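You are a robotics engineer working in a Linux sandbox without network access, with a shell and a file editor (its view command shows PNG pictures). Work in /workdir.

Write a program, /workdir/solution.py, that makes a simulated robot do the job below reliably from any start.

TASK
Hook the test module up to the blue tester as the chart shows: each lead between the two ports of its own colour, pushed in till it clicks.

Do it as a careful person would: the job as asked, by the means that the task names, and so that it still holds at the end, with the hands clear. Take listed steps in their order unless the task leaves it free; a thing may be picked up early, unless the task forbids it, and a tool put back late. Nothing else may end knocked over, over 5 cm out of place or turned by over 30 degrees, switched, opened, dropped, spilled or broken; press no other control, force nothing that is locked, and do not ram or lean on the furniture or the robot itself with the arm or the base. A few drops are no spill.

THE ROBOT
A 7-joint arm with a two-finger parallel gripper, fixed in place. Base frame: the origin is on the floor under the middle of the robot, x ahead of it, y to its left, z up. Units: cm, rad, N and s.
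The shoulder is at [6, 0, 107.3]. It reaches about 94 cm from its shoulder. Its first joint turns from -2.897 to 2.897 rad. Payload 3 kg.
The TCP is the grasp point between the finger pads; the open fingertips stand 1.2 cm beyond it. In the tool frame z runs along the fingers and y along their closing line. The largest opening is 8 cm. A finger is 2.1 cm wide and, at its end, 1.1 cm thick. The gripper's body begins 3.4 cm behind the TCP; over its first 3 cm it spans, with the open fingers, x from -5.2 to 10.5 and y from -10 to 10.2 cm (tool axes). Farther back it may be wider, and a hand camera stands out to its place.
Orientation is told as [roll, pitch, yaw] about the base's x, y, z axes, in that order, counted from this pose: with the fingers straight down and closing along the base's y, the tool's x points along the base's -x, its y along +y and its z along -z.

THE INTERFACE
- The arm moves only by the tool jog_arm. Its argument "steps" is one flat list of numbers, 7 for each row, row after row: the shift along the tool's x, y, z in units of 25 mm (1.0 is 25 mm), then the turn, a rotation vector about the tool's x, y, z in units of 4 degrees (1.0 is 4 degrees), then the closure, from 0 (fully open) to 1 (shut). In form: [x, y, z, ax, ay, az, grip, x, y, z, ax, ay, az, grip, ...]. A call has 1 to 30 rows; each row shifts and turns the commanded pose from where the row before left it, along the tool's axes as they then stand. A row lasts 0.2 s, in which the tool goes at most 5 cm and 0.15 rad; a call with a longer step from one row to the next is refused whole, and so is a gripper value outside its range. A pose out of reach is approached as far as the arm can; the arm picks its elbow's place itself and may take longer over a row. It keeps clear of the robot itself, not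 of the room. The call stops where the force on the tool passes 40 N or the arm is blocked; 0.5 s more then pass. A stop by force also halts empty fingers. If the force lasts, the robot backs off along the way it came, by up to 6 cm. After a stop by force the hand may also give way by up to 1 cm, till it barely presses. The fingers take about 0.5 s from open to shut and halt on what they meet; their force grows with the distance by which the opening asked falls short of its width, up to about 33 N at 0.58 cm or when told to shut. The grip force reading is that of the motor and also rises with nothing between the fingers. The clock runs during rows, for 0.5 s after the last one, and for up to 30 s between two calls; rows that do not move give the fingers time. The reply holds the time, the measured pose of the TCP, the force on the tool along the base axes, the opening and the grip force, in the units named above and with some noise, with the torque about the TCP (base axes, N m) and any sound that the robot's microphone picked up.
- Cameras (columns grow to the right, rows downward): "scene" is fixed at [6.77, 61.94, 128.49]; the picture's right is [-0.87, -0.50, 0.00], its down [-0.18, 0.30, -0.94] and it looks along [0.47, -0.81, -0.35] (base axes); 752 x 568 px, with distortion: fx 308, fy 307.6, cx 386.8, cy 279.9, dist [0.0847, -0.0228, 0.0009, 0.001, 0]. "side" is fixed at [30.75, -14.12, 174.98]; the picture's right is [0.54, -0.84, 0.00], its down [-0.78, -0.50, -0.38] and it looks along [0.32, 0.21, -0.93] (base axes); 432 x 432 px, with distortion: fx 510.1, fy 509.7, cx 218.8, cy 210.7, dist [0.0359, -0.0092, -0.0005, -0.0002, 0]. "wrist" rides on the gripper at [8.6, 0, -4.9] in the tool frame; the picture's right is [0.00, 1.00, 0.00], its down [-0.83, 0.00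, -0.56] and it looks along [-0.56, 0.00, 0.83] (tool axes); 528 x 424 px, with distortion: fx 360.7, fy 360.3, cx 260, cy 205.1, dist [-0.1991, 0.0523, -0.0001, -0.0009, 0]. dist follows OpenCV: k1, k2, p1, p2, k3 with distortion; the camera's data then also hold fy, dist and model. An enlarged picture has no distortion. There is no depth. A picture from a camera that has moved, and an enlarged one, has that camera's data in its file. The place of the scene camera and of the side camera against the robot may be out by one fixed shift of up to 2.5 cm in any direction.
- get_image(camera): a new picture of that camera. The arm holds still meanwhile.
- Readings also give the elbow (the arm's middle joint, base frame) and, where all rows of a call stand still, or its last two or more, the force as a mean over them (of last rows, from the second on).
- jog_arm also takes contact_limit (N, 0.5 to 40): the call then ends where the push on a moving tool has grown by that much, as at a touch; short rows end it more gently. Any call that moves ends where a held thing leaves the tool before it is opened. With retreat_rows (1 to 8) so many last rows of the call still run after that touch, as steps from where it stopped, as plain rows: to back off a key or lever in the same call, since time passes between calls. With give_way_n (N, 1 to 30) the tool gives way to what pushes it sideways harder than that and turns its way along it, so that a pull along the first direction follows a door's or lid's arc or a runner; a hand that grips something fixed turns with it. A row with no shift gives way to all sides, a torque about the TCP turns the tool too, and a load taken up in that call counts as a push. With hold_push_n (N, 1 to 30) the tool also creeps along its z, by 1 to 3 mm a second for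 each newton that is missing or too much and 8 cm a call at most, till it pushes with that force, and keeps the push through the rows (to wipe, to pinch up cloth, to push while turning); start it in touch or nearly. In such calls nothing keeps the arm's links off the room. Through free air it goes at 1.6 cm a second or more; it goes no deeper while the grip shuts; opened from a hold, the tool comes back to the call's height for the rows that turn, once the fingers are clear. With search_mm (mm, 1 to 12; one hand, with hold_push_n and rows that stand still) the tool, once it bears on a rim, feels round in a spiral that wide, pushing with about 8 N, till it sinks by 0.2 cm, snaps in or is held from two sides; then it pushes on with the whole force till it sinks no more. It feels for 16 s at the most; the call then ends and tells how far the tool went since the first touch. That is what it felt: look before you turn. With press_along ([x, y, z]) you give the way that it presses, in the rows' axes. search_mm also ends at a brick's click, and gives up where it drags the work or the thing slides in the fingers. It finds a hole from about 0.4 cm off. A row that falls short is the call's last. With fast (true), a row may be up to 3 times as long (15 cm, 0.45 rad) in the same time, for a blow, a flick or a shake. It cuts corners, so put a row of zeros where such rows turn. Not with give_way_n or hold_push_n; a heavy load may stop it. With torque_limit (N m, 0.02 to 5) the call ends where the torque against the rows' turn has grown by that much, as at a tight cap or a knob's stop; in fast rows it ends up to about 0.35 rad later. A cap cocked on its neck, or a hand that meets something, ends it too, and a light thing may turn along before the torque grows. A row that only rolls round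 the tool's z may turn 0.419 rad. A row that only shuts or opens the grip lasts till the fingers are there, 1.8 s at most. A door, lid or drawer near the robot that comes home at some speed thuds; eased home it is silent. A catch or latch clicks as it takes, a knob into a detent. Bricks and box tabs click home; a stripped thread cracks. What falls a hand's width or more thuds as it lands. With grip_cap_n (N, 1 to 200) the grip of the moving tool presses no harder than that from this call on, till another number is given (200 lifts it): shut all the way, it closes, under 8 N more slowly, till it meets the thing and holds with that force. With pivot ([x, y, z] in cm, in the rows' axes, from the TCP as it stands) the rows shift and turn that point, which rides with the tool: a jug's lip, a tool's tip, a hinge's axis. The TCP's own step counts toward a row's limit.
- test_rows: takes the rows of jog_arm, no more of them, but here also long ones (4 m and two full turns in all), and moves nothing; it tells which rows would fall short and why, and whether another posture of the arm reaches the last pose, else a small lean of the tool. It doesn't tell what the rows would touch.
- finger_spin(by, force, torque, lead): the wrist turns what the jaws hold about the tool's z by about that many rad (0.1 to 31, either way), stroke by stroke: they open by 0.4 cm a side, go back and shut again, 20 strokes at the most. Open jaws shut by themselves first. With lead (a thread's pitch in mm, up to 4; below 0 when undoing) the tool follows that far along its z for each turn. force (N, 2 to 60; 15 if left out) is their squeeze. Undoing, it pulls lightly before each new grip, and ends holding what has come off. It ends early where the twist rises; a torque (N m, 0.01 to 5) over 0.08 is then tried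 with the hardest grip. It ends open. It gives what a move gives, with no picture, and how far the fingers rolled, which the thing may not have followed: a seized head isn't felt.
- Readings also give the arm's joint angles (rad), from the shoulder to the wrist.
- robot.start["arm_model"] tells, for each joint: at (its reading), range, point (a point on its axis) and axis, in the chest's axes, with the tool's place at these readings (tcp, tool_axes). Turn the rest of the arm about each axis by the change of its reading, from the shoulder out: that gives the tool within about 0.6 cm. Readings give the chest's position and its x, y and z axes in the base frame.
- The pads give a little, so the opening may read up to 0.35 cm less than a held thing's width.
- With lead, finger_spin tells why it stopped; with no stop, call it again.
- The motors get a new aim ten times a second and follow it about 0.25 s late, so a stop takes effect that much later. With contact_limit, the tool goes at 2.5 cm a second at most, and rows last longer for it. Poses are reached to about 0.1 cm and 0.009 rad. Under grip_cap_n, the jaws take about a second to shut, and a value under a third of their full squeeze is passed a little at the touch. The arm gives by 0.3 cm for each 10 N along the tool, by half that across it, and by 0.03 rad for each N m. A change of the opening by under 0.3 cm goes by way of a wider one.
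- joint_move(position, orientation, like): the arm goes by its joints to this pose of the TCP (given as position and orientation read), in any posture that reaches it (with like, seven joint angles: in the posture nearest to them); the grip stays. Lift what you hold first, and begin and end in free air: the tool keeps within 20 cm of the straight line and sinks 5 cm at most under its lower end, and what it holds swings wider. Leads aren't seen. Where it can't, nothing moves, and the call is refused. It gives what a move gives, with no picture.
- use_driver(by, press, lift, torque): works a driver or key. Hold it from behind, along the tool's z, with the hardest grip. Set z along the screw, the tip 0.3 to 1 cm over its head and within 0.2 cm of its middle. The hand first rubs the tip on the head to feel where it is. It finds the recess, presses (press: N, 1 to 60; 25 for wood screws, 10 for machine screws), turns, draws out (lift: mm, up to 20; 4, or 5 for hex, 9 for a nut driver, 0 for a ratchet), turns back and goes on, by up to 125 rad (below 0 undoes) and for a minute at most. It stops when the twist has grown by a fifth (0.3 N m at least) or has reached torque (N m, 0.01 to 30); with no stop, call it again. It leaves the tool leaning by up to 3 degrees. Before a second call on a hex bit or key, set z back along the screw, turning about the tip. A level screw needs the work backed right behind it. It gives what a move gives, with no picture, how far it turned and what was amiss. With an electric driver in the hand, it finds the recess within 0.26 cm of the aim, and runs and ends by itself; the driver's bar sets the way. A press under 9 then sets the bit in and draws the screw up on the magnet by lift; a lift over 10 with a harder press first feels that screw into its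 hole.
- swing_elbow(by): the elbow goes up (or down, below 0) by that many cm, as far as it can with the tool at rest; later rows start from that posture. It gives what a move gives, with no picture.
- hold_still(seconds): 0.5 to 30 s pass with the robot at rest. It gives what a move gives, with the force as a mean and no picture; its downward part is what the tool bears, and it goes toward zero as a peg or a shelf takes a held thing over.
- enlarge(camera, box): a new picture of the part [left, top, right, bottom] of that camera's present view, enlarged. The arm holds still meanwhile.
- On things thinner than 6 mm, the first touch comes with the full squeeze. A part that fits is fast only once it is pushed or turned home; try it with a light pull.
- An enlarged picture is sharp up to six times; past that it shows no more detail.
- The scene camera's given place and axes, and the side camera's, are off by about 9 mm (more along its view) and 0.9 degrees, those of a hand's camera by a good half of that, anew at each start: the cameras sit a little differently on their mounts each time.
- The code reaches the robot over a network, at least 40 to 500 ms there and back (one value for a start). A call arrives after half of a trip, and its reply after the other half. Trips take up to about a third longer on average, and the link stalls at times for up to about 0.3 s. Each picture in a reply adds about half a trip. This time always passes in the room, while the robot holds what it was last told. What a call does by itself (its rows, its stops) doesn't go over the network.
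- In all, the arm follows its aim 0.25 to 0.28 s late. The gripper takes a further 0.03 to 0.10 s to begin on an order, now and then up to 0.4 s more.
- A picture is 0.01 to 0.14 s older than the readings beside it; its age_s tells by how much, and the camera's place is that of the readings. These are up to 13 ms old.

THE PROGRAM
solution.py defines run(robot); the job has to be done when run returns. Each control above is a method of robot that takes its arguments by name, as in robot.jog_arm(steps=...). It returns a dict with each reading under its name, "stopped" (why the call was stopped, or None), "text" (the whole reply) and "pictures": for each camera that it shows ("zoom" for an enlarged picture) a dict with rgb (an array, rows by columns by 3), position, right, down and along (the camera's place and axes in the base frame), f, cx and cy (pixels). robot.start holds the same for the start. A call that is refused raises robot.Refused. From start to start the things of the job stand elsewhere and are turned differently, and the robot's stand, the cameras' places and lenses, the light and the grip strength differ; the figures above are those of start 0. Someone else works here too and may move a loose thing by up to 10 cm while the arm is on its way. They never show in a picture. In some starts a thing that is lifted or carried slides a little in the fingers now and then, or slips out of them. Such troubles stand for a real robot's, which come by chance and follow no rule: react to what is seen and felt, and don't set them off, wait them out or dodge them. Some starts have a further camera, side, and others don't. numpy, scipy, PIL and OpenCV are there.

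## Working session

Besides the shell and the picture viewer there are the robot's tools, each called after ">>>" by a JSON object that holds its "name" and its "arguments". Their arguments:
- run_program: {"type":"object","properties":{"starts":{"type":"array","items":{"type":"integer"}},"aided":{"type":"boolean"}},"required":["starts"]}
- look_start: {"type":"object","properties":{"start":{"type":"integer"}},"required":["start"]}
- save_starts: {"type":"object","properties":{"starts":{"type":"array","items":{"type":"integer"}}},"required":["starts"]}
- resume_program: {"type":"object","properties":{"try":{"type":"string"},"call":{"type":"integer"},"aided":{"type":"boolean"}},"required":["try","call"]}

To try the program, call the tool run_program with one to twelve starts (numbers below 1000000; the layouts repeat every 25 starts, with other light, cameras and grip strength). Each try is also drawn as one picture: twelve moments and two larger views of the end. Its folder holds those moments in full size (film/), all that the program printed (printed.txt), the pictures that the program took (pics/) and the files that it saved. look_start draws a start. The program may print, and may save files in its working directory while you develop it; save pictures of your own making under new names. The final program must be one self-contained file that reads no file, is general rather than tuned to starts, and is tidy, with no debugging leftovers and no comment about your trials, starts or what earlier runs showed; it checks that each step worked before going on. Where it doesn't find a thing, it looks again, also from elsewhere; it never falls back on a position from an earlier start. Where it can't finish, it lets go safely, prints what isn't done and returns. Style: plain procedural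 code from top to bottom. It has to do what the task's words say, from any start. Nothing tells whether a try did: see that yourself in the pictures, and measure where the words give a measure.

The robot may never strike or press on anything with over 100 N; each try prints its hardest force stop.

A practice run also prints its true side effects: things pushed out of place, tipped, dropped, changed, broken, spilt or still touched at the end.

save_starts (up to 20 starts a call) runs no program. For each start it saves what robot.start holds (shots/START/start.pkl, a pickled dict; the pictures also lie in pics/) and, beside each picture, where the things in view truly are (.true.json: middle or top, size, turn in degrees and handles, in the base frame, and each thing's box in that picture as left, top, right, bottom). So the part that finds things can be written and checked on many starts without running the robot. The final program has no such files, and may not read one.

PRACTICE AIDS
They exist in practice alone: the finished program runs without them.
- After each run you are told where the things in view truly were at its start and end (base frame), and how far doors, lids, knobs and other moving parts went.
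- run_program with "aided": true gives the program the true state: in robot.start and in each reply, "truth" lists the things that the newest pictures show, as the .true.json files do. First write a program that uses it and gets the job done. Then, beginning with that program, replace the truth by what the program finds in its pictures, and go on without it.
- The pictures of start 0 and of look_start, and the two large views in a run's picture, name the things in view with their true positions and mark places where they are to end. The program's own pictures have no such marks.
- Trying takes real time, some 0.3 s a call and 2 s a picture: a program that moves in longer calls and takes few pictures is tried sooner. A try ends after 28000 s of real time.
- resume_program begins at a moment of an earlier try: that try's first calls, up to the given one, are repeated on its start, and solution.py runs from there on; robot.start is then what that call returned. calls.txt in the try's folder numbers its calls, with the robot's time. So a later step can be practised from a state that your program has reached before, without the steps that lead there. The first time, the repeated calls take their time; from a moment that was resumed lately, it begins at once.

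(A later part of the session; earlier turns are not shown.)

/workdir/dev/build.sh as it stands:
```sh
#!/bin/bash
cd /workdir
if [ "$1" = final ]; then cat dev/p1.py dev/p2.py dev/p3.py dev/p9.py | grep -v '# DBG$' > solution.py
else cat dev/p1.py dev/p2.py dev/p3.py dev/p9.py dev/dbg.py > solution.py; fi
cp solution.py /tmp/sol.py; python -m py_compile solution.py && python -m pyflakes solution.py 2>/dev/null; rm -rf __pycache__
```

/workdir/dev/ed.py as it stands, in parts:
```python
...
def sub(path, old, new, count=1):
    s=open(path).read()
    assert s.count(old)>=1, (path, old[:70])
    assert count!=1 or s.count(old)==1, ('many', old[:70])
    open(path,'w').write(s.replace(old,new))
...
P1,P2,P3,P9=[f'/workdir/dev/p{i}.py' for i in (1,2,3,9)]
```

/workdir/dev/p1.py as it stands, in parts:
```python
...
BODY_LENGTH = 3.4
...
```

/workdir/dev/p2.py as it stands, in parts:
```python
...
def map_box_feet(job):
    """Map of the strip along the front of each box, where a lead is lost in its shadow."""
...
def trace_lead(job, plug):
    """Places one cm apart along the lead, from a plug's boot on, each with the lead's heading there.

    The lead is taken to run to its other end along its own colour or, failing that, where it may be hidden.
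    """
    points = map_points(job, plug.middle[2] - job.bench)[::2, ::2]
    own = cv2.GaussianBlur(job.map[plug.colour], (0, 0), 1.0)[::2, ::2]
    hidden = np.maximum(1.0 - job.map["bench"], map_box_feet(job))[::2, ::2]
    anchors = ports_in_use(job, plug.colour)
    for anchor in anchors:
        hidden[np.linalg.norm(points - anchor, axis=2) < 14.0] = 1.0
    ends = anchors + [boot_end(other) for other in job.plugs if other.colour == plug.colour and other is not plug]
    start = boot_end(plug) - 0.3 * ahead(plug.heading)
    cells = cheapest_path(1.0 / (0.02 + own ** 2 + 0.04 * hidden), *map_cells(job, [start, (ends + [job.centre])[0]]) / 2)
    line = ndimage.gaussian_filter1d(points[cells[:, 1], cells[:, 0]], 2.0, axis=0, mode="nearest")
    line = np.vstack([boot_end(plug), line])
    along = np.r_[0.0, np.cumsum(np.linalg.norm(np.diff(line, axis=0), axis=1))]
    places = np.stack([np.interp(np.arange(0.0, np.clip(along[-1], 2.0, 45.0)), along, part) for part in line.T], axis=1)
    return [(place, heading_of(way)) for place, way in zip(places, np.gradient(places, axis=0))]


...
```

```bash
cd /workdir; sed -n 441,865p dev/p3.py
```

```text
    return best


def plan_detour(job, plug, over):
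    """A place in front of the port where the hand is turned.

    It lies farther out if the lead runs close past the port, so that its slack is laid in a plain bow.
    """
    box = job.boxes[plug.port[0]]
    ends = ports_in_use(job, plug.colour) + [other.middle for other in other_plugs(job, plug) if other.colour == plug.colour]
    passes = min(np.linalg.norm(place - port_place(box, plug.colour)) for place, _ in plug.lead)
    if ends and outward_of(job, plug.port, plug.middle) > 9.0 and passes < 16.0:
        for depth in np.arange(18.0, 5.0, -2.0):
            place = over - depth * ahead(box.heading) + 2.0 * UP
            if np.linalg.norm(place - ends[0]) < LEAD_LENGTH - 8.0 and gap_to_edge(job, place) > 6.0:
                joints = posture_for(job, place, hand_axes(box.heading, UPRIGHT))
                if joints is not None and joints[1] > 0.12:
                    return place
    return over - 5.0 * ahead(box.heading)


# ---------------------------------------------------------------- handling the plugs

def rise_clear(job, height=20.0):
    """Lift the hand straight up or, if a joint of the wrist is at its stop, by the shoulder and the elbow alone."""
    if job.tcp[2] > job.bench + height - 0.5 or go(job, np.r_[job.aim[0][:2], job.bench + height], job.aim[1]):
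        return
    print('  ESCAPE', job.tcp, job.joints)  # DBG
    joints, poses = job.joints.copy(), []
    start, turn, jacobian = arm_pose(job, joints)
    for _ in range(int(job.bench + height - job.tcp[2]) // 2):
        joints[[0, 1, 3]] += np.linalg.lstsq(jacobian[:3, [0, 1, 3]], 2.0 * UP - 0.8 * ahead(job.heading), rcond=None)[0]
        position, axes, jacobian = arm_pose(job, joints)
        poses.append((job.tcp + position - start, axes @ turn.T @ job.axes))
    follow(job, poses, contact_limit=10.0)


def let_go(job, opening):
    set_opening(job, opening)
    go(job, job.aim[0] + 2.5 * UP, job.aim[1], step=1.5)
    rise_clear(job)


def is_holding(job, grasp):
    body, lead = 2 * BODY_RADIUS[grasp.plug.colour], 2 * LEAD_RADIUS[grasp.plug.colour]
    least, most = dict(body=(body - 0.32, body + (0.04 if grasp.grip.square else 0.16)),
                       boot=(0.06, 0.95), lead=(0.06, lead + 0.1))[grasp.grip.part]
    return least < job.reply["opening"] < most


def hover(job, position, axes, opening):
    """Bring the hand high over a pose.

    The arm first goes far enough out for the upper arm to lean forward, as it would else twist
    into a joint's stop on the way down; there the hand is turned less far if the wrist demands it.
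    """
    for out, turn in itertools.product(np.arange(0.0, 33.0, 4.0), (0.0, 15.0, -15.0, 30.0, -30.0)):
        pose = (position + 21.0 * UP + out * ahead(bearing_of(position)), frame(turn) @ axes)
        joints = posture_for(job, *pose)
        same_side = abs(wrist_angle(*pose) - wrist_angle(position, axes)) < 90.0
        if joints is not None and joints[1] > 0.12 and same_side:
            arrived = travel(job, *pose)
            job.grip = 1.0 - opening / 8.0
            return arrived and go(job, position + HOVER_HEIGHT * UP, axes)
    return False


def close_in(job, grasp):
    """Look at a plug twice on the way down to it; returns the grasp planned anew, or None if it is gone."""
    rough = plug = grasp.plug
    grips = [grip for grip in grasp.grips if abs(wrap(grip.turn - grasp.grip.turn)) < 20.0]
    views = []
    for height, slack in ((9.0, (2.0, 2.0, 0.05, 20.0, 1.0)), (4.0, (2.0, 2.0, 0.15, 20.0, 5.0))):
        job.grip = 1.0 - grasp.opening / 8.0
        if not go(job, grasp.position + height * UP, grasp.axes, step=1.0, contact_limit=10.0):
            print('  touch on the way down', (job.tcp - grasp.position).round(2), job.reply['wrist_force'])  # DBG
            return None
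        views.append(photograph(job))
        guess = make_plug(plug.colour, np.r_[plug.middle[:2], rough.middle[2]], plug.heading)
        plug = fit_plug(job, views, guess, slack)
        print(f'  look q{plug.quality:.2f} d{((plug.middle-rough.middle)@frame(plug.heading)).round(2)} h{plug.heading-rough.heading:.1f} r{plug.rise:.1f}')  # DBG
        if len(views) == 2 and abs(plug.middle[2] - rough.middle[2]) < 0.17 and abs(plug.rise) < 6.0:
            plug = fit_plug(job, views, guess, (2.0, 2.0, 0.01, 20.0, 0.05))
        plug.port, plug.covered, plug.lead = rough.port, rough.covered, rough.lead
        grasp = plan_grasp(job, plug, grips, margin=-0.12) if plug.quality > 0.45 else None
        if grasp is None:
            return None
    return grasp


def take_hold(job, grasp):
    """Come down on a plug or its lead and shut the fingers; returns the grasp as made, or None."""
    if not hover(job, grasp.position, grasp.axes, grasp.opening):
        return None
    if grasp.grip.part != "lead":
        grasp = close_in(job, grasp)
    if grasp is None:
        return None
    if abs(job.reply["opening"] - grasp.opening) > 0.2:
        set_opening(job, grasp.opening)
    above = grasp.position + 2.4 * UP
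    if not go(job, above, grasp.axes, step=1.0, contact_limit=8.0):
        print('  early touch', (job.tcp - grasp.position).round(2), job.reply['wrist_force'])  # DBG
        return None
    trim(job, above, grasp.axes)
    if go(job, job.aim[0] - 2.4 * UP, job.aim[1], step=0.4, contact_limit=5.0):
        trim(job, grasp.position, grasp.axes, 0.14)
    elif job.tcp[2] > grasp.position[2] + 0.25:
        print('  touch', (job.tcp - grasp.position).round(2), job.reply['wrist_force'], grasp.grip.turn, grasp.grip.tilt, grasp.opening)  # DBG
        return None
    set_opening(job, 0.0)
    print(f'  grip {job.reply["opening"]} {((job.tcp-grasp.position)@frame(grasp.plug.heading)).round(2)} F{job.reply["wrist_force"]} c{grasp.cost:.1f} {grasp.grip.part}{grasp.grip.behind:.0f} turn {grasp.grip.turn} tilt {grasp.grip.tilt} op {grasp.opening} cov {grasp.plug.covered}')  # DBG
    if not is_holding(job, grasp):
        set_opening(job, grasp.opening)
        return None
    return grasp


def pick_up(job, plan):
    """Take hold as planned and note how the plug sits in the hand; a pose that fails is remembered."""
    grasp = take_hold(job, plan)
    if grasp is None:
        job.failed.append((plan.position, plan.axes))
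        return None
    plug = grasp.plug
    grasp.held = job.axes.T @ (plug.middle - job.tcp) * [1.0, 0.0, 1.0]
    grasp.tilt = np.degrees(np.arcsin(-job.axes[2, 0])) - plug.rise
    grasp.plug_axes = job.axes.T @ frame(grasp.heading, plug.rise)
    return grasp


def carry(job, grasp, stations):
    """Take a held plug through poses in the air, or as much higher as the boxes demand; returns whether it got there."""
    points = hand_points(2.0)
    if grasp.grip.part == "body":
        corners = np.array(list(itertools.product(*zip(*plug_block(grasp.plug)[2:]))))
        points = np.vstack([points, grasp.held + corners @ grasp.plug_axes.T])
    backward = -job.aim[1] @ grasp.plug_axes[:, 0]
    if grasp.plug.covered:
        grasp.plug.covered = False
        drawn_back = job.aim[0] + 5.0 * backward + 0.4 * UP
        if way_is_clear(job, [job.aim, (drawn_back, job.aim[1])], points, 0.2):
            go(job, drawn_back, job.aim[1], step=1.0, contact_limit=4.0)
    height = min(stations[-1][0][2], job.bench + 9.0)
    for higher, slack in itertools.product((0.0, 2.0, 5.0, 8.0, 11.0), (1.5, 0.0)):
        lifted = (np.r_[(job.aim[0] + slack * backward)[:2], height], job.aim[1])
        poses = [(position + higher * UP, axes) for position, axes in [lifted] + stations]
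        if way_is_clear(job, poses, points) and way_is_clear(job, [job.aim, poses[0]], points, 0.1):
            break
    arrived = follow(job, poses, step=2.0, contact_limit=4.0)
    if not arrived and not job.reply["stopped"] and job.tcp[2] > poses[0][0][2] - 1.0:
        print('  carry again', job.tcp.round(), str(job.reply["stopped"])[:60])  # DBG
        take_reading(job, job.robot.swing_elbow(by=25.0))
        arrived = follow(job, poses[-1:], step=2.0, contact_limit=4.0)
    print(f'  carry h{higher} {arrived} {str(job.reply["stopped"])[:60]} {job.reply["opening"]} F{job.reply["wrist_force"]} q{job.joints.round(1)}')  # DBG
    return arrived and is_holding(job, grasp)


def lay_down(job, grasp, rest=None):
    """Lay a held plug on the bench, at a planned place or else where it was picked up."""
    origin = SimpleNamespace(position=grasp.position + 0.15 * UP, over=grasp.position + 7.0 * UP, axes=grasp.axes)
    low = origin.position[2]
    for place in filter(None, (rest, origin)):
        if is_holding(job, grasp) and carry(job, grasp, [(place.over, place.axes)]):
            follow(job, [(place.over, place.axes), (place.position, place.axes)], step=0.5, contact_limit=4.0)
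            break
    else:
        if job.reply["opening"] > 0.06:
            go(job, np.r_[job.aim[0][:2], low], job.aim[1], step=0.5, contact_limit=4.0)
    let_go(job, job.reply["opening"] + 1.6)


def shift(job, grasp):
    """Move a plug to a place where it can be gripped well."""
    grasp = pick_up(job, grasp)
    if grasp:
        rest = plan_rest(job, grasp)
        note(job, 'rest', rest)  # DBG
        lay_down(job, grasp, rest)


def rake(job, stroke):
    """Draw a lead away from a box with the shut fingers."""
    start, axes = stroke.poses[0]
    job.failed.append((start, axes))
    if not hover(job, start, axes, 0.0):
        return
    trim(job, start + HOVER_HEIGHT * UP, axes)
    go(job, job.aim[0] - HOVER_HEIGHT * UP, job.aim[1], step=0.5, contact_limit=5.0)
    print('  rake down', ((job.tcp - start)@frame(job.heading)).round(2), bool(job.reply['stopped']), round(np.degrees(np.arcsin(-axes[2,0]))), (stroke.poses[-1][0]-start).round(0))  # DBG
    if job.tcp[2] < start[2] + 0.7:
        follow(job, stroke.poses[1:], step=0.5, contact_limit=6.0)
        print('  rake end', ((job.tcp - stroke.poses[-1][0])@frame(job.heading)).round(2), bool(job.reply['stopped']), job.reply['wrist_force'])  # DBG
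    go(job, job.aim[0] - 0.4 * stroke.way * (np.linalg.norm(job.tcp - start) > 2.0) + 1.5 * UP, job.aim[1])


def push_home(job, port, home, pin):
    """Push the held plug in, little by little, until it clicks; returns whether it did."""
    way = ahead(job.boxes[port[0]].heading)

    def short():
        return (home - job.tcp) @ way

    def press(limit):
        while not job.snaps and -1.2 < short() < pin and -np.dot(job.reply["wrist_force"], way) < limit:
            if not go(job, job.aim[0] + 0.15 * way, job.aim[1]):
                break
            print(f' {short():.2f}:{-np.dot(job.reply["wrist_force"], way):.0f}', end='')  # DBG

    job.snaps = 0
    go(job, job.aim[0] + (short() - 0.5) * way, job.aim[1], step=0.3, contact_limit=8.0)
    print(f'  push {bool(job.reply["stopped"])} {short():.2f}:{-np.dot(job.reply["wrist_force"], way):.0f}', end='')  # DBG
    press(20.0)
    if not job.snaps:
        print(f' M{(np.array(job.reply["moment"])@frame(heading_of(way))).round(2)}', end='')  # DBG
        send_rows(job, [[0, 0, 0, 0, 0, 0, job.grip]] * 4, hold_push_n=14.0, search_mm=4.0,
                  press_along=(job.axes.T @ way).tolist())
        job.aim = (job.tcp, job.axes)
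        print(f'  search {((job.tcp-home)@frame(heading_of(way))).round(2)} op {job.reply["opening"]}', end='')  # DBG
        press(26.0)
    print(' snaps', job.snaps)  # DBG
    job.vain_pushes[port] += not job.snaps
    return job.snaps > 0


def leave_port(job, box, colour):
    way = ahead(box.heading)
    away = -job.axes[:, 2] + (job.axes[:, 2] @ way - 0.1) * way
    set_opening(job, 2 * BODY_RADIUS[colour] + 1.0)
    off = job.aim[0] + 3.5 * away / np.linalg.norm(away)
    follow(job, [(off, job.aim[1]), (off + 7.0 * UP - 5.0 * way, hand_axes(box.heading, UPRIGHT))], step=1.5, contact_limit=10.0)
    rise_clear(job)


def plug_in(job, grasp):
    """Pick a plug up and push it into its port; if that fails, lay it down again."""
    grasp = pick_up(job, grasp)
    if grasp is None:
        return
    plug, box = grasp.plug, job.boxes[grasp.plug.port[0]]
    pin = PIN_LENGTH[plug.colour]
    seating = plan_seating(job, plug.port, grasp.tilt, grasp.held)
    if seating.lean or seating.room < .6: print(f'  seating lean {seating.lean} room {seating.room:.2f}')  # DBG
    ready = seating.position - (pin + 0.9) * ahead(box.heading)
    over = np.r_[ready[:2], job.bench + 9.0]
    stations = [(plan_detour(job, plug, over), hand_axes(box.heading, UPRIGHT)), (over, seating.axes)]
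    if carry(job, grasp, stations) and go(job, ready, seating.axes, step=0.5, contact_limit=6.0):
        trim(job, ready, seating.axes, 0.05)
        photograph(job)  # DBG
        note(job, 'held', (plug.colour, plug.port[0], grasp.held, grasp.tilt, job.tcp, job.axes))  # DBG
        if is_holding(job, grasp) and push_home(job, plug.port, seating.position, pin):
            job.seated.add(plug.port)
            job.tries = collections.Counter({move: count / 2 for move, count in job.tries.items()})
            leave_port(job, box, plug.colour)
            return
        go(job, ready, seating.axes, step=0.5)
    print('  failed at', ((job.tcp-ready)@frame(box.heading)).round(2), str(job.reply['stopped'])[:80], job.reply['opening'])  # DBG
    lay_down(job, grasp)


def push_again(job, kind, plug):
    """Grip a plug that stands out of its port and push it home."""
    box = job.boxes[kind]
    seating = min((plan_seating(job, (kind, plug.colour), tilt, nominal_hold(plug.colour, tilt, behind))
                   for _, tilt, behind in port_grips(kind)), key=lambda seating: seating.cost)
    position = seating.position + plug.middle - seated_plug(job, kind, plug.colour).middle
    above = position + 3.0 * np.cross(ahead(box.heading), seating.axes[:, 1])
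    rise_clear(job)
    if hover(job, above - 4.0 * UP, seating.axes, 2 * BODY_RADIUS[plug.colour] + 1.4):
        if follow(job, [(above, seating.axes), (position, seating.axes)], step=0.5, contact_limit=5.0):
            trim(job, position, seating.axes)
            set_opening(job, 0.0)
            push_home(job, (kind, plug.colour), seating.position, np.inf)
        leave_port(job, box, plug.colour)


# ---------------------------------------------------------------- the job

def assign_boxes(job):
    """Send the end of a lead that lies more to the left to the box on the left."""
    left = leftward(job.heading)
    kinds = sorted(job.boxes, key=lambda kind: -job.boxes[kind].middle @ left)
    for colour in COLOURS:
        ends = sorted((plug for plug in job.plugs if plug.colour == colour), key=lambda plug: -plug.middle @ left)
        free = [kind for kind in kinds if (kind, colour) not in job.seated]
        if len(ends) < len(free) and ends and (plug_points(ends[0], [12.0, 0.0, 0.0]) - job.centre) @ left < 0:
            free.reverse()
        for plug, kind in zip(ends, free):
            plug.port = (kind, colour)


def size_up_plugs(job):
    """Note for each loose plug its lead, whether the boxes leave room to grip it, and the places that this needs."""
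    for plug in job.plugs:
        plug.lead = trace_lead(job, plug)
        plug.ready = plug.seen and plan_grasp(job, plug, plugging_grips(job, plug), alone=True) is not None
        plug.zone = [*plug_points(plug, [[x, 0.0, 0.0] for x in (1.7, 0.0, -1.7)]), plug.lead[0][0]]
        if not plug.ready:
            plug.zone += [place for place, _ in plug.lead[1:7]]
            plug.zone += [place - max(0.0, GRIP_GAP - gap_to_boxes(job, place)) * ahead(job.heading) for place in plug.zone]


def survey(job):
    """Photograph the bench until every loose plug is found; stand-ins take the place of those that are not."""
    rise_clear(job)
    views = []
    for opening, stations in ((8.0, ((10, 21, 0, -12, 44), (10, -21, 0, -12, 44))),
                              (0.0, ((5, 0, 0, -12, 40),)),
                              (0.0, ((5, 38, 0, -15, 42), (5, -38, 0, -15, 42))),
                              (8.0, ((14, 16, 50, -10, 34), (14, -16, -50, -10, 34)))):
        if abs(job.reply["opening"] - opening) > 0.5:
            set_opening(job, opening)
        stations = sorted(stations, key=lambda station: -station[1] * ((job.tcp - job.centre) @ leftward(job.heading)))
        for back, left, turn, tilt, distance in stations:
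            target = job.centre - back * ahead(job.heading) + left * leftward(job.heading)
            view = look_at(job, target, job.heading + turn, tilt, distance, travel)
            if view:
                views.append(view)
                for kind in BOX_KINDS:
                    if spot_box(job, view, kind, 0.6):
                        measure_boxes(job, [kind])
                for port in job.seated: port_is_empty(job, view, port) and print('  EMPTY', port)  # DBG
                job.seated = {port for port in job.seated if not port_is_empty(job, view, port)}
        if views and read_bench(job, views):
            break
    if not views:
        raise GiveUp("the bench could not be looked at")
    for colour in COLOURS:
        if sum(plug.colour == colour for plug in job.plugs) + len(ports_in_use(job, colour)) < 2:
            job.plugs += filter(None, [guess_plug(job, colour)])
    assign_boxes(job)
    size_up_plugs(job)


def check_ports(job):
    """Look at each row of ports and note which hold a plug; returns the plugs that are not home."""
    standing_out = []
    for kind, box in job.boxes.items():
        rise_clear(job)
        unseen, looks = list(COLOURS), 0
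        for left, tilt, distance in ((0, -27, 28), (0, -14, 27), (7, -5, 26), (-7, -5, 26), (0, 8, 26)):
            target = box.middle + left * leftward(box.heading) - 1.5 * ahead(box.heading)
            view = look_at(job, target, box.heading, tilt, distance, travel) if unseen else None
            if view is None:
                continue
            looks += 1
            for colour in list(unseen):
                home = seated_plug(job, kind, colour)
                plug = fit_plug(job, [view], home, (1.0, 0.1, 0.1, 1.0, 1.0))
                out = (home.middle - plug.middle) @ ahead(box.heading)
                print(f'  check {kind[0]}-{colour} q{plug.quality:.2f} out {out:.2f}', end='')  # DBG
                if port_is_empty(job, view, (kind, colour)):
                    unseen.remove(colour)
                    job.seated.discard((kind, colour))
                elif plug.quality > 0.4:
                    unseen.remove(colour)
                    if out > 0.3:
                        standing_out.append((kind, plug))
        print()  # DBG
        if not looks:
            raise GiveUp(f"the ports of the {kind} could not be looked at")
    return standing_out


def hinders(job, other, plug):
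    """Whether another loose plug, or its lead, lies where the fingers have to work on this one."""
    line = np.array(other.zone[:3] + [place for place, _ in other.lead[:22]])
    gaps = np.linalg.norm((line[:, None] - plug.zone)[..., :2], axis=2).min(1)
    return gaps[:3].min() < 4.4 or gaps.min() < 3.4 or drag_risk(job, plug, other) > 0.15


def would_be_shut_in(job, other, port):
    """Whether a lead in this port would hang over a loose plug, or bar the way to one that is hard to grip."""
    place = port_place(job.boxes[port[0]], port[1])
    below = -9.0 < outward_of(job, port, other.middle) < 4.0 and np.linalg.norm(other.middle - place) < 20.0
    hard = [other.middle] + [point for point, _ in other.lead[:14 * (gap_to_boxes(job, other.middle) < GRIP_GAP)]]
    return below or not other.ready and np.linalg.norm(hard - place, axis=1).min() < 17.0


def list_moves(job, plug):
    """The moves that help a plug on its way, as (rank, action, plug moved); a lower rank goes first.

    A plug goes into its port when its turn has come. If that is awkward, it or a plug in its way is moved first.
    One that has to wait with a slack lead from a port is laid out well at once, while there is room to do so.
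    """
    earlier = [port for port in PORT_ORDER[:PORT_ORDER.index(plug.port)] if port not in job.seated]
    rank = sum(10.0 if must_wait(plug.port, port) else 2.0 for port in earlier)
    others = other_plugs(job, plug)
    shut_in = [other for other in others if would_be_shut_in(job, other, plug.port)]
    hindering = [other for other in others if hinders(job, other, plug)]
    moves, movers = [], [(rank + 1.5, other) for other in shut_in]
    if plug.ready:
        rank += 9.0 * bool(shut_in)
        moves.append((rank, plug_in, plug))
    for anchor in ports_in_use(job, plug.colour) * is_waiting(job, plug):
        span = np.linalg.norm(plug.middle - anchor)
        if span < 39.0 and not plug.ready:
            rank = -3.0
        elif span < 29.0:
            moves.append((-1.5, shift, plug))
    movers += [(rank + 2.0 * plug.ready, plug)] + [(rank + 1.5, other) for other in hindering]
    movers += [(level + 1.5, second) for level, mover in movers if mover is not plug
               for second in other_plugs(job, mover) if second is not plug and hinders(job, second, mover)]
    for level, mover in movers:
        moves += [(level, shift, mover), (level + 0.5 + 2.0 * mover.ready, rake, mover)]
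    if gap_to_edge(job, plug.middle) < 3.0:
        moves.append((-4.0, shift, plug))
    return moves


def next_move(job):
    """The most pressing move that can be made, as (action, plan), or None."""
    planners = {plug_in: plan_plugging, shift: plan_shift, rake: plan_rake}
    moves = [(rank + 2.0 * job.tries[action, mover.port], action, mover)
             for plug in job.plugs for rank, action, mover in list_moves(job, plug)]
    best, best_rank, planned = None, np.inf, set()
    for rank, action, plug in sorted(moves, key=lambda move: move[0]):
        if rank < best_rank and (action, plug.port) not in planned:
            planned.add((action, plug.port))
            plan = planners[action](job, plug)
            print(f'   {action.__name__[:2]} {plug.port[0][0]}-{plug.colour} {rank:.1f}+{plan.cost if plan else np.inf:.1f}', end='')  # DBG
            if plan and rank + plan.cost < best_rank:
                best, best_rank = (action, plan), rank + plan.cost
    print()  # DBG
    return best
```

```bash
cd /workdir; cat dev/p9.py dev/dbg.py; cat /tmp/g.py /tmp/ed.py /tmp/tv.py /tmp/tr.py /tmp/pair.py; cat dev/util.py; ls; ls runs | tail -30
```

```text
def new_job(robot):
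    job = SimpleNamespace(robot=robot, grip=0.0, snaps=0, bench=0.0, mount=np.zeros(6), boxes={}, matches=[],
                          seated=set(), plugs=[], tries=collections.Counter(), vain_pushes=collections.Counter(),
                          failed=[])
    take_reading(job, robot.start)
    job.aim = (job.tcp, job.axes)
    picture = robot.start["pictures"]["wrist"]
    job.camera_place = job.axes.T @ (picture["position"] - job.tcp)
    job.camera_along = job.axes.T @ picture["along"]
    return job


def connect_leads(job):
    """Look, make the most pressing move and look again, until every plug is seen to be home."""
    for _ in range(MOST_MOVES):
        if len(job.seated) == len(PORT_ORDER):
            standing_out = check_ports(job)
            if not standing_out and len(job.seated) == len(PORT_ORDER):
                return
            for kind, plug in standing_out:
                push_again(job, kind, plug)
            continue
        survey(job)
        dump(job, _); job.moves = _ + 1  # DBG
        move = next_move(job)
        if move is None:
            raise GiveUp("no loose plug can be found and reached")
        action, plan = move
        print(_, action.__name__, *plan.plug.port, 't', job.reply['time'], sum(p.seen for p in job.plugs), '/', 8 - len(job.seated))  # DBG
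        job.tries[action, plan.plug.port] += 1
        action(job, plan)
    raise GiveUp("too many attempts")


def clear_off(job):
    """Set down whatever is still in the fingers and lift the hand away."""
    job.aim = (job.tcp, job.axes)
    if job.grip == 1.0 and job.reply["opening"] > 0.06:
        go(job, np.r_[job.tcp[:2], job.bench + 2.2], job.axes, step=0.5, contact_limit=4.0)
        let_go(job, 3.5)
    rise_clear(job, 24.0)


def run(robot):
    job = new_job(robot)
    quiet()  # DBG
    try:
        search_boxes(job)
        measure_boxes(job, list(BOX_KINDS))
        set_station(job)
        connect_leads(job)
        loud('All done', job.reply['time'], job.moves)  # DBG
        print("All four leads are plugged in.")
    except (GiveUp, robot.Refused) as reason:
        missing = [f"{colour} in the {kind}" for kind, colour in PORT_ORDER if (kind, colour) not in job.seated]
        loud('NOT done', reason, missing)  # DBG
        print(f"Not done ({reason}). Not plugged in: {', '.join(missing) or 'none, but not all checked'}.")
    clear_off(job)


import builtins, pickle
_log = []
def print(*a, **k):
    if _log:
        builtins.print(*a, **k, file=_log[0], flush=True)
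    else:
        builtins.print(*a, **k)
def quiet():
    _log.append(open('log.txt', 'w'))
def loud(*a):
    builtins.print(*a)
_notes = []
def note(job, name, value):
    _notes.append((name, job.reply['time'], value)); pickle.dump(_notes, open('notes.pkl', 'wb'))
def drawmap(job):
    m=job.map; im=np.zeros(m['red'].shape+(3,))
    for k,c in dict(bench=(90,130,90),red=(0,0,255),yellow=(0,230,230),blue=(255,100,0)).items(): im+=m[k][...,None]*np.array(c)
    im+=((m['seen']==0)*70)[...,None]; im+=np.max(list(job.others_hanging.values()),axis=0)[...,None]*np.array([90,0,90]); im=np.clip(im,0,255).astype(np.uint8)
    for c,ax,lo,hi in fixed_blocks(job)+[plug_block(p) for p in job.plugs]:
        a=map_cells(job,c+np.array([[lo[0],lo[1],0],[hi[0],lo[1],0],[hi[0],hi[1],0],[lo[0],hi[1],0]])@ax.T); cv2.polylines(im,[a.round().astype(np.int32)],True,(255,255,255),1)
    return im[::-1,::-1][30:400,60:820].copy()
def dump(job, step):
    cv2.imwrite(f'map{step:02d}.png',drawmap(job))
    h=lambda m:{k:(v*255).astype(np.uint8) if k!='seen' else v.astype(np.float16) for k,v in m.items()}
    import gzip
    pickle.dump(dict(mount=job.mount,boxes=job.boxes,seated=job.seated,plugs=job.plugs,failed=job.failed,tries={(k[0].__name__,)+k[1:]:v for k,v in job.tries.items()},map=h(job.map),hang=h(job.others_hanging),inland=job.inland.astype(np.float16)),gzip.open(f'state{step:02d}.pkl.gz','wb',1))
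import sys,time; sys.path.insert(0,'dev'); sys.path.insert(0,'/tmp')
from util import *; import sol as S; from sol import *
ims=[]
L=[a.split(':') for a in sys.argv[1:]]
for d,step in L:
    d='runs/'+d.replace('-','_start'); job=load_state(S,d,int(step)); t=time.time()
    m=next_move(job); im=S.drawmap(job); H,W=job.map['red'].shape
    px=lambda p:(lambda a:(int(W-1-a[0]-60),int(H-1-a[1]-30)))(map_cells(job,p))
    if m:
        a,g=m; print(d[5:],step,a.__name__,g.plug.port,f'{time.time()-t:.1f}s',end=' ')
        ps=[(g.position,g.axes)] if hasattr(g,'position') else []
        if hasattr(g,'grip'): print(g.grip.part,round(g.grip.behind),g.grip.turn,g.grip.tilt,g.opening,end='')
        print()
        if a is shift:
            r=plan_rest(job,g); ps.append((r.position,r.axes)); cv2.arrowedLine(im,px(r.middle-2.8*ahead(r.heading)),px(r.middle+2.8*ahead(r.heading)),(255,0,255),3,tipLength=.3)
        ps+=getattr(g,'poses',[])[::2]
        for k,(p,ax) in enumerate(ps):
            cv2.line(im,px(p-10*ax[:,1]),px(p+10*ax[:,1]),(255,255,0) if k==0 else (200,200,200),1); cv2.line(im,px(p),px(p+8*ax[:,0]),(255,255,0) if k==0 else (200,200,200),1)
        cv2.putText(im,a.__name__,(5,60),0,.8,(255,255,255),2)
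    im=cv2.resize(im[:320,30:730],None,fx=.8,fy=.8,interpolation=cv2.INTER_AREA); cv2.putText(im,d[5:]+' '+step+' '+(a.__name__ if m else ''),(5,20),0,.6,(255,255,255),1); ims.append(im)
while len(ims)%3: ims.append(ims[0]*0)
cv2.imwrite('/tmp/m.png',np.vstack([np.hstack(ims[j:j+3]) for j in range(0,len(ims),3)]))
import re
def sub(path, old, new, count=1):
    s=open(path).read()
    assert s.count(old)>=1, (path, old[:70])
    assert count!=1 or s.count(old)==1, ('many', old[:70])
    open(path,'w').write(s.replace(old,new))
def func(path, name, new):
    s=open(path).read()
    m=re.search(rf'^def {name}\(.*?(?=^\n\n(?:def |# -----|@|class )|\Z)', s, re.S|re.M)
    assert m, name
    open(path,'w').write(s[:m.start()]+new.strip('\n')+'\n'+s[m.end():])
P1,P2,P3,P9=[f'/workdir/dev/p{i}.py' for i in (1,2,3,9)]
import sys; sys.path.insert(0,'dev'); sys.path.insert(0,'/tmp')
from util import *; import sol as S; from sol import *
S.size_up_plugs=lambda job:None
ims=[]
for a in sys.argv[1:]:
    d,step,who=a.split(':'); job=load_state(S,'runs/'+d.replace('-','_start'),int(step)); im=S.drawmap(job); H,W=job.map['red'].shape
    px=lambda p:(lambda a:(int(W-1-a[0]-60),int(H-1-a[1]-30)))(map_cells(job,p))
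    for p in job.plugs:
        if p.port[0][0]+p.colour[:3]==who:
            for q,_ in p.lead: cv2.circle(im,px(q),3,(255,0,255),1)
            for q,_ in trace_lead(job,p): cv2.circle(im,px(q),1,(255,255,255),-1)
    im=im[30:300,60:700].copy(); cv2.putText(im,a,(3,16),0,.55,(255,255,255),1); ims.append(im)
while len(ims)%3: ims.append(ims[0]*0)
cv2.imwrite('/tmp/m.png',np.vstack([np.hstack(ims[j:j+3]) for j in range(0,len(ims),3)]))
import sys,glob,re,pickle,gzip,time; sys.path.insert(0,'dev'); sys.path.insert(0,'/tmp')
from util import *; import sol as S; from sol import *
from multiprocessing import Pool
S.size_up_plugs=lambda job:None
def one(f):
    d,step=f[:-15],int(f[-9:-7]); job=load_state(S,d,step); out=[]
    for p in job.plugs:
        old=np.array([q for q,_ in p.lead]); new=np.array([q for q,_ in trace_lead(job,p)])
        n=min(len(old),len(new),30)
        dist=np.linalg.norm((new[:n,None]-old[None])[...,:2],axis=2).min(1)
        out.append((f[5:8]+'-'+f[14:17]+':'+f[-9:-7],p.port,len(old),len(new),dist.max(),np.median(dist)))
    return out
t=time.time()
with Pool(2) as P: R=sum(P.map(one,sorted(glob.glob('runs/019_start*/state*')+glob.glob('runs/02[01]_start*/state*'))),[])
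pickle.dump(R,open('/tmp/tr.pkl','wb'))
print(time.time()-t,len(R),np.percentile([r[4] for r in R],[50,90,95,99]),np.percentile([r[5] for r in R],[50,90,99]))
print(' '.join(f"{r[0]}{r[1][0][0]}{r[1][1][:3]}({r[2]},{r[3]},{r[4]:.0f})" for r in R if r[4]>1.5 or r[3]<28))
import sys,cv2,numpy as np
ims=[]
for a in sys.argv[1:]:
    d,st=a.split(':'); 
    for s in st.split(','):
        im=cv2.imread(f"runs/{d.replace('-','_start')}/map{int(s):02d}.png")[30:300,60:700].copy()
        cv2.putText(im,f'{d}:{s}',(3,16),0,.55,(255,255,255),1,cv2.LINE_AA); ims.append(im)
while len(ims)%3: ims.append(ims[0]*0)
cv2.imwrite('/tmp/m.png',np.vstack([np.hstack(ims[j:j+3]) for j in range(0,len(ims),3)]))
import json,pickle,glob,cv2,numpy as np
def load(f):
    p=json.load(open(f[:-4]+'.json')); p={k:(np.array(v) if isinstance(v,list) else v) for k,v in p.items()}
    p['rgb']=cv2.imread(f)[:,:,::-1].copy(); return p
def start(i): return pickle.load(open(f'/workdir/shots/{i}/start.pkl','rb'))
def loadview(S,job,f,opening=8.0):
    p=load(f); v=S.develop(p)
    A=np.stack([[0,1,0],[-.827,0,-.562],[-.562,0,.827]],1); v.tool=v.axes@A.T; v.tcp=v.place-v.tool@np.array([8.6,0,-4.9]); v.opening=opening; v.file=f
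    return v
def truth(i):
    th={}
    for f in glob.glob(f'/workdir/shots/{i%25}/pics/*true.json'):
        for t in json.load(open(f))['things']: th[(t['name'],tuple(t['centre']))]=t
    return list(th.values())
def drawmap(S,job,extra=()):
    m=job.map; im=np.zeros(m['red'].shape+(3,))
    for k,c in dict(bench=(90,130,90),red=(0,0,255),yellow=(0,230,230),blue=(255,100,0)).items(): im+=m[k][...,None]*np.array(c)
    im+=((m['seen']==0)*70)[...,None]; im+=m['black'][...,None]*np.array([120,0,120]); im=np.clip(im,0,255).astype(np.uint8)
    for p in job.plugs:
        a=S.map_cells(job,S.plug_points(p,[[-1.7,-1,0],[1.7,-1,0],[3,0,0],[1.7,1,0],[-1.7,1,0]])); cv2.polylines(im,[a.round().astype(np.int32)],True,(255,255,255),1)
        for q,h in S.trace_lead(job,p,25): cv2.circle(im,tuple(S.map_cells(job,q).round().astype(int)),1,(255,255,255),-1)
    return im[::-1,::-1].copy()
def load_state(S,d,step):
    import gzip,collections,types
    i=int(d.rstrip('/').split('start')[1]); job=S.new_job(types.SimpleNamespace(start=start(i%25)))
    st=pickle.load(gzip.open(f'{d}/state{step:02d}.pkl.gz')); job.mount=st['mount']; job.boxes=st['boxes']; job.seated=st['seated']; job.plugs=st['plugs']; S.set_station(job)
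    f=lambda m:{k:(v/255 if k!='seen' else v).astype(np.float32) for k,v in m.items()}
    job.map=f(st['map']); job.others_hanging=f(st['hang']); job.inland=st['inland'].astype(np.float32)
    job.others_lying={c:np.max([job.map[o] for o in S.COLOURS if o!=c],axis=0) for c in S.COLOURS}
    job.tries=collections.Counter({(getattr(S,k[0],None),)+k[1:]:v for k,v in st['tries'].items()})
    job.failed=st.get('failed',[])
    for q in job.plugs: q.seen=getattr(q,'seen',True)
    S.assign_boxes(job); S.size_up_plugs(job)
    return job
dev
pics
runs
shots
solution.py
start0
019_start309
019_start312
019_start313
019_start314
019_start316
020_start401
020_start404
020_start410
020_start411
020_start417
020_start418
020_start419
020_start420
020_start421
020_start422
020_start423
020_start424
021_start501
021_start502
021_start505
021_start506
021_start508
021_start509
021_start510
021_start511
021_start512
021_start513
021_start515
021_start516
022_start516
```

```bash
cd /workdir; cat > /tmp/e1.py <<'EOF'
import sys; sys.path.insert(0,'/tmp')
from ed import *
sub(P2,'''    The lead is taken to run to its other end along its own colour or, failing that, where it may be hidden.
''','''    The lead is taken to run to its other end along its own colour or, failing that, where it may be hidden:
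    over the edge of the bench, under something else, at the foot of a box or in the air below a port.
''')
sub(P2,'''    hidden = np.maximum(1.0 - job.map["bench"], map_box_feet(job))[::2, ::2]
''','''    own[np.linalg.norm(points - plug.middle, axis=2) < BODY_LENGTH / 2] = 0.0
    hidden = np.max([1.0 - job.map["bench"], map_box_feet(job), 6.0 * (job.inland < 0.3)], axis=0)[::2, ::2]
''')
EOF
python /tmp/e1.py; dev/build.sh; python /tmp/tv.py 019-314:14:tyel 019-314:14:tred 019-314:14:tbla 019-314:14:tblu; python /tmp/tr.py
```

```text
81.819584608078 3243 [0.14775201 0.21674184 0.32160511 0.80341564] [0.06567893 0.10561185 0.16875236]
019-313:07tblu(39,29,5) 019-313:08tblu(45,29,4) 019-313:09tblu(40,29,4) 019-313:10tblu(40,29,4) 019-313:11tblu(40,29,4) 019-313:12tblu(40,29,4) 019-313:13tblu(40,29,4) 019-313:14tblu(40,29,4) 019-313:15tblu(45,29,4) 020-401:14tbla(8,45,2) 020-401:18tred(45,45,2) 020-401:20tred(45,45,2) 020-410:14mred(23,26,0) 020-410:15mred(23,26,0) 020-410:16mred(23,26,0) 020-410:17mred(23,26,0) 020-410:18tbla(3,45,2) 020-410:18mred(23,26,0) 020-410:19mred(23,26,0) 020-410:20mred(23,26,0) 020-410:21mred(23,26,0) 020-410:22mred(23,26,0) 020-410:23mred(23,26,0) 020-410:24mred(23,26,0) 020-410:25mred(23,26,0) 020-410:26mred(23,26,0) 020-410:27mred(23,26,0) 020-410:28mred(23,26,0) 020-410:29mred(23,26,0) 020-410:30mred(24,27,0) 020-410:31mred(24,26,0) 020-410:32mred(23,26,0) 020-410:33mred(23,26,0) 020-410:34mred(23,26,0) 020-410:35mred(23,26,0) 020-410:36mred(23,26,0) 020-410:37mred(23,26,0) 020-410:38mred(23,26,0) 020-410:39mred(23,26,0) 020-410:40mred(23,26,0) 020-410:41mred(23,26,0) 020-410:42mred(23,26,0) 020-410:43mred(23,26,0) 021-510:10tblu(37,40,2) 021-513:10tyel(30,25,0) 021-513:10myel(30,25,0) 021-513:11tyel(29,24,0) 021-513:11myel(30,24,0) 021-513:12tyel(29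,24,0) 021-513:12myel(30,24,0) 021-513:13tyel(19,14,0) 021-513:13myel(19,14,0) 021-513:14tyel(19,14,0) 021-513:14myel(19,14,0) 021-513:15tyel(18,14,0) 021-513:15myel(19,13,0) 021-513:16tyel(18,13,0) 021-513:16myel(19,13,0) 021-513:17tyel(18,13,0) 021-513:17myel(19,13,0) 021-513:18tyel(18,13,0) 021-513:18myel(18,13,0) 021-513:19tyel(18,13,0) 021-513:19myel(18,13,0) 021-513:20tyel(19,14,0) 021-513:20myel(20,14,0) 021-515:12tblu(11,45,2) 021-515:13tblu(11,45,2) 021-515:14tblu(11,45,3) 021-516:09mred(40,45,5) 021-516:19tbla(45,45,2)
```

```bash
cd /workdir; ls dev/keep/pinch516/; cat /tmp/mont.py; python /tmp/mont.py 3 dev/keep/pinch516/*_wrist.png; ls runs/022_start516 runs/021_start516 | head -80
```

```text
300_wrist.json
300_wrist.png
303_wrist.json
303_wrist.png
306_wrist.json
306_wrist.png
309_wrist.json
309_wrist.png
313_wrist.json
313_wrist.png
316_wrist.json
316_wrist.png
319_wrist.json
319_wrist.png
import sys,cv2,numpy as np
ims=[]
for f in sys.argv[2:]:
    im=cv2.resize(cv2.imread(f),(440,353),interpolation=cv2.INTER_AREA); cv2.putText(im,f[-30:].replace('/pics',''),(3,14),0,.45,(255,255,255),1,cv2.LINE_AA); ims.append(im)
n=int(sys.argv[1])
while len(ims)%n: ims.append(ims[0]*0)
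cv2.imwrite('/tmp/m.png',np.vstack([np.hstack(ims[j:j+n]) for j in range(0,len(ims),n)]))
runs/021_start516:
calls.txt
film.png
log.txt
map00.png
map01.png
map02.png
map03.png
map04.png
map05.png
map06.png
map07.png
map08.png
map09.png
map10.png
map11.png
map12.png
map13.png
map14.png
map15.png
map16.png
map17.png
map18.png
map19.png
map20.png
map21.png
map22.png
map23.png
map24.png
map25.png
map26.png
map27.png
map28.png
map29.png
map30.png
map31.png
map32.png
map33.png
map34.png
map35.png
map36.png
map37.png
map38.png
map39.png
map40.png
map41.png
map42.png
map43.png
notes.pkl
printed.txt
solution.py
state00.pkl.gz
state01.pkl.gz
state02.pkl.gz
state03.pkl.gz
state04.pkl.gz
state05.pkl.gz
state06.pkl.gz
state07.pkl.gz
state08.pkl.gz
state09.pkl.gz
state10.pkl.gz
state11.pkl.gz
state12.pkl.gz
state13.pkl.gz
state14.pkl.gz
state15.pkl.gz
state16.pkl.gz
state17.pkl.gz
state18.pkl.gz
state19.pkl.gz
state20.pkl.gz
state21.pkl.gz
state22.pkl.gz
state23.pkl.gz
state24.pkl.gz
state25.pkl.gz
state26.pkl.gz
state27.pkl.gz
state28.pkl.gz
```

View /tmp/m.png

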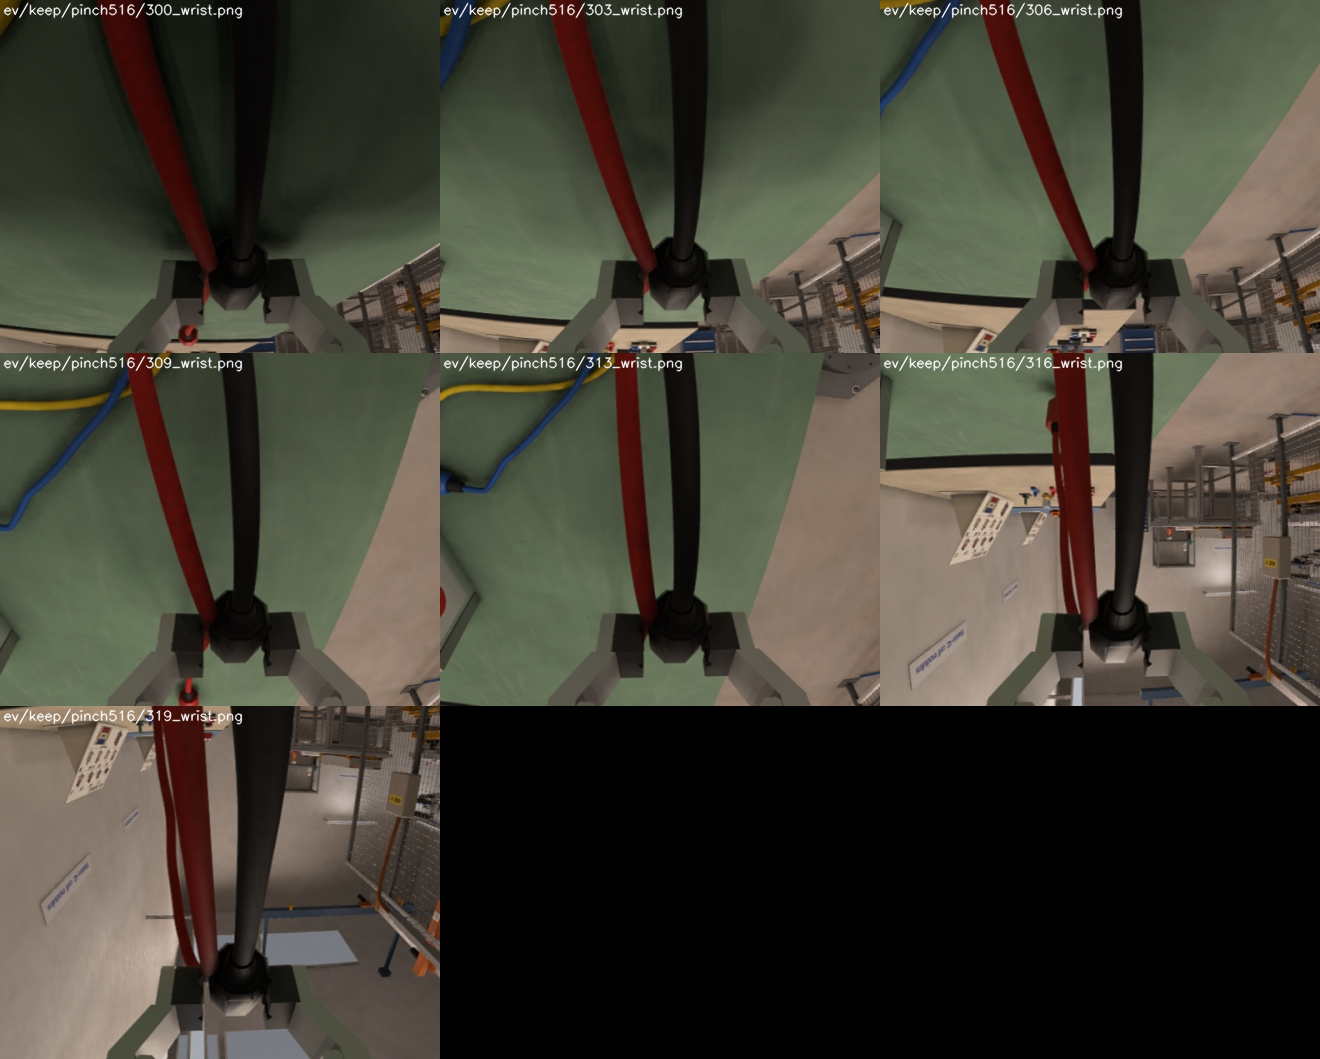

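```bash
cd /workdir; grep -v '^  look\|^  carry\|DBG' runs/021_start516/log.txt | cut -c1-330 | sed -n 24,100p
```

```text
  seating lean -33 room 0.76
  push False 0.64:6 0.59:8 0.52:11 0.23:8 snaps 1
   pl m-yellow 0.0+0.7
7 plug_in module yellow t 355.6 7 / 7
  grip 1.54 [0.14 0.05 0.01] F[-0.4, -0.3, -1.0] c0.0 body1 turn 0 tilt 20.0 op 3.5 cov False
  push False 0.70:4 0.56:2 0.46:5 0.39:8 0.21:10 0.10:8 -0.12:8 snaps 1
   pl m-black 0.0+1.2
8 plug_in module black t 418.8 6 / 6
  grip 2.0 [ 0.02 -0.11  0.51] F[0.6, -0.3, 8.6] c1.2 body1 turn 0 tilt 20.0 op 3.8 cov False
  push True 1.57:2 M[-0.01 -0.02  0.02]  search [-0.39 -0.07  0.38] op 1.89 0.39:7 0.39:11 0.35:15 0.26:17 0.04:13 -0.03:15 snaps 1
   pl m-red 0.0+1.3
9 plug_in module red t 492.0 5 / 5
  grip 1.91 [0.07 0.03 0.04] F[0.7, -0.1, 0.8] c1.3 body1 turn -16 tilt 20.0 op 4.5 cov False
  push False 0.73:6 0.64:7 0.62:9 0.55:13 0.49:15 0.16:12 snaps 1
   pl t-red 0.0+0.7
10 plug_in tester red t 560.7 4 / 4
  grip 1.95 [-0.   -0.02  0.  ] F[-0.1, -0.4, 0.8] c0.1 body1 turn 0 tilt 30.0 op 3.8 cov False
  push True 1.32:2 1.31:7 1.31:10 1.31:13 1.29:20 M[-0.04 -0.03 -0.03]  search [-0.14  0.05 -0.3 ] op 1.94 0.14:5 0.14:11 0.14:10 0.09:15 0.05:16 0.01:21 -0.25:21 -0.29:23  STOP {} stopped in row 1: the force on the tool passed its limit at 40 N (the readings are from after the stop); the commanded pose is now the measured one [
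 snaps 0
  failed at [ 0.1   0.06 -0.03] None 1.94
   sh t-blue 1.5+3.7   sh t-yellow 1.5+0.6   sh t-black 1.5+1.9   pl t-red 2.0+2.4   sh t-red 2.0+2.8   ra t-blue 2.0+4.8   ra t-black 2.0+1.2
11 shift tester yellow t 645.1 4 / 4
  grip 1.54 [-0.05  0.02 -0.  ] F[-0.2, 0.0, 0.7] c0.1 body0 turn 0 tilt 4.0 op 3.5 cov False
   sh t-blue 1.5+4.2   sh t-black 1.5+2.1   pl t-red 2.0+1.5   sh t-red 2.0+1.8   ra t-blue 2.0+5.2   ra t-black 2.0+1.5
12 rake tester black t 691.7 4 / 4
  rake down [0.05 0.07 0.12] True 5 [-4.  1.  0.]
  rake end [0.13 0.1  0.11] False [1.3, 0.2, 2.7]
   sh t-blue 1.5+7.9   sh t-black 1.5+1.0   pl t-red 2.0+2.0   sh t-red 2.0+2.2   ra t-blue 2.0+2.4
13 shift tester black t 722.4 4 / 4
  grip 1.93 [ 0.01 -0.06  0.01] F[0.3, 0.1, -0.4] c0.1 body0 turn 0 tilt 4.0 op 3.8 cov False
   pl t-red 2.0+4.9   sh t-red 2.0+4.1   sh t-yellow 3.5+3.9   sh t-black 3.5+0.5
14 shift tester black t 771.9 4 / 4
  grip 1.93 [ 0.05 -0.06 -0.03] F[0.0, -0.6, -0.3] c0.1 body0 turn 0 tilt 4.0 op 3.8 cov False
   sh t-red 0.0+4.1   ra t-red 0.5+inf   sh t-yellow 3.5+5.4   ra t-yellow 4.0+6.2
15 shift tester red t 812.8 4 / 4
  touch [-0.1  -0.11  0.32] [-0.7, 0.2, 2.3] 0 4.0 3.8
   ra t-red 0.5+inf   sh t-red 2.0+4.3   sh t-yellow 3.5+4.5   ra t-yellow 4.0+6.1   sh t-black 5.5+0.5
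16 shift tester black t 844.5 4 / 4
  grip 1.91 [ 0.06 -0.04 -0.01] F[-0.1, 0.2, -0.7] c0.1 body0 turn 0 tilt 4.0 op 3.8 cov False
   ra t-red 0.5+inf   sh t-red 2.0+4.7   sh t-yellow 3.5+4.6   ra t-yellow 4.0+6.3   ra t-black 6.0+3.1
17 shift tester red t 888.6 4 / 4
  touch [0.01 0.03 0.34] [-1.2, 0.4, 3.5] -15 4.0 4.4
   ra t-red 0.5+inf   sh t-yellow 3.5+4.6   sh t-red 4.0+4.7   ra t-yellow 4.0+6.2   ra t-black 6.0+3.2   sh t-black 7.5+0.5
18 shift tester black t 921.1 4 / 4
  grip 1.93 [ 0.    0.02 -0.02] F[1.1, -0.3, -0.5] c0.1 body0 turn 0 tilt 4.0 op 3.8 cov False
   sh t-blue 1.5+3.0   pl t-red 2.0+5.4   ra t-blue 2.0+1.0
19 rake tester blue t 965.9 4 / 4
  rake down [ 0.09 -0.16  5.88] True 14 [-8. -3. -0.]
   sh t-blue 1.5+3.0   pl t-red 2.0+5.4   sh t-yellow 3.5+4.4   ra t-yellow 4.0+6.1   ra t-blue 4.0+1.2
20 shift tester blue t 989.7 4 / 4
  grip 1.54 [ 0.1  -0.06 -0.01] F[-0.2, 0.9, 0.0] c1.8 body0 turn 150 tilt 17.0 op 5.0 cov False
   pl t-red 2.0+5.4   sh t-blue 3.5+3.7   sh t-yellow 3.5+5.4   ra t-yellow 4.0+7.9   ra t-red 4.5+inf   sh t-red 6.0+4.8   ra t-blue 6.0+1.5   ra t-black 6.0+3.2
21 shift tester blue t 1038.8 4 / 4
  grip 1.55 [-0.01 -0.03 -0.07] F[0.1, -0.4, 0.0] c2.5 body0 turn 0 tilt 4.0 op 3.5 cov False
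   ra t-red 0.5+inf   sh t-yellow 3.5+5.4   sh t-red 4.0+3.2   ra t-yellow 4.0+7.6   sh t-blue 5.5+1.2   ra t-blue 6.0+1.1   ra t-black 6.0+2.2
22 shift tester blue t 1088.9 4 / 4
  grip 1.53 [-0.    0.02  0.04] F[1.0, 0.1, 0.8] c0.2 body0 turn 0 tilt 4.0 op 3.5 cov False
   ra t-red 0.5+inf   sh t-yellow 3.5+6.5   sh t-red 4.0+3.7   ra t-yellow 4.0+7.8   ra t-blue 6.0+1.5   ra t-black 6.0+1.9   sh t-blue 7.5+0.9
23 rake tester blue t 1137.0 4 / 4
  rake down [ 0.16 -0.08  0.01] False 5 [-3.  0.  0.]
  rake end [ 0.1  -0.13  0.08] False [0.6, 1.3, 0.0]
   ra t-red 0.5+inf   sh t-yellow 3.5+5.8   sh t-red 4.0+3.6   ra t-yellow 4.0+7.7   ra t-black 6.0+1.9   sh t-blue 7.5+3.8
24 shift tester red t 1168.5 4 / 4
  grip 1.9 [ 0.06  0.05 -0.01] F[-0.8, 0.0, -0.5] c3.5 body-1 turn 0 tilt 17.0 op 2.9 cov False
   ra t-red 0.5+4.7
25 rake tester red t 1213.8 4 / 4
  rake down [ 0.14 -0.27 -0.07] False 5 [-2. -3.  0.]
  rake end [ 0.2  -0.37 -0.06] False [-0.7, -0.8, -0.3]
   ra t-red 2.5+4.9   sh t-red 6.0+6.1   ra t-black 6.0+1.6
26 rake tester red t 1238.9 4 / 4
  rake down [ 0.07 -0.21  0.07] False 5 [-3. -1.  0.]
  rake end [ 0.06 -0.12 -0.02] False [0.3, -0.1, 0.4]
   pl t-red 2.0+7.7   ra t-black 6.0+1.6
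27 rake tester black t 1268.5 4 / 4
  STOP {'contact_limit': 5.0} stopped in row 29: the force on the tool passed its limit at 40 N (the readings are from after the stop); the commanded pose is now the measured one [ 56.02 -11.52  76.13] [-0.201  0.511 -0.03   2.358 -0.108  0.194  0.552]
  rake down [ 0.13 -0.07  0.7 ] True 5 [-3. -1.  0.]
   pl t-red 2.0+8.5   sh t-red 8.0+7.8   ra t-black 8.0+1.6   ra t-red 8.5+5.5   sh t-black 9.5+7.1
```

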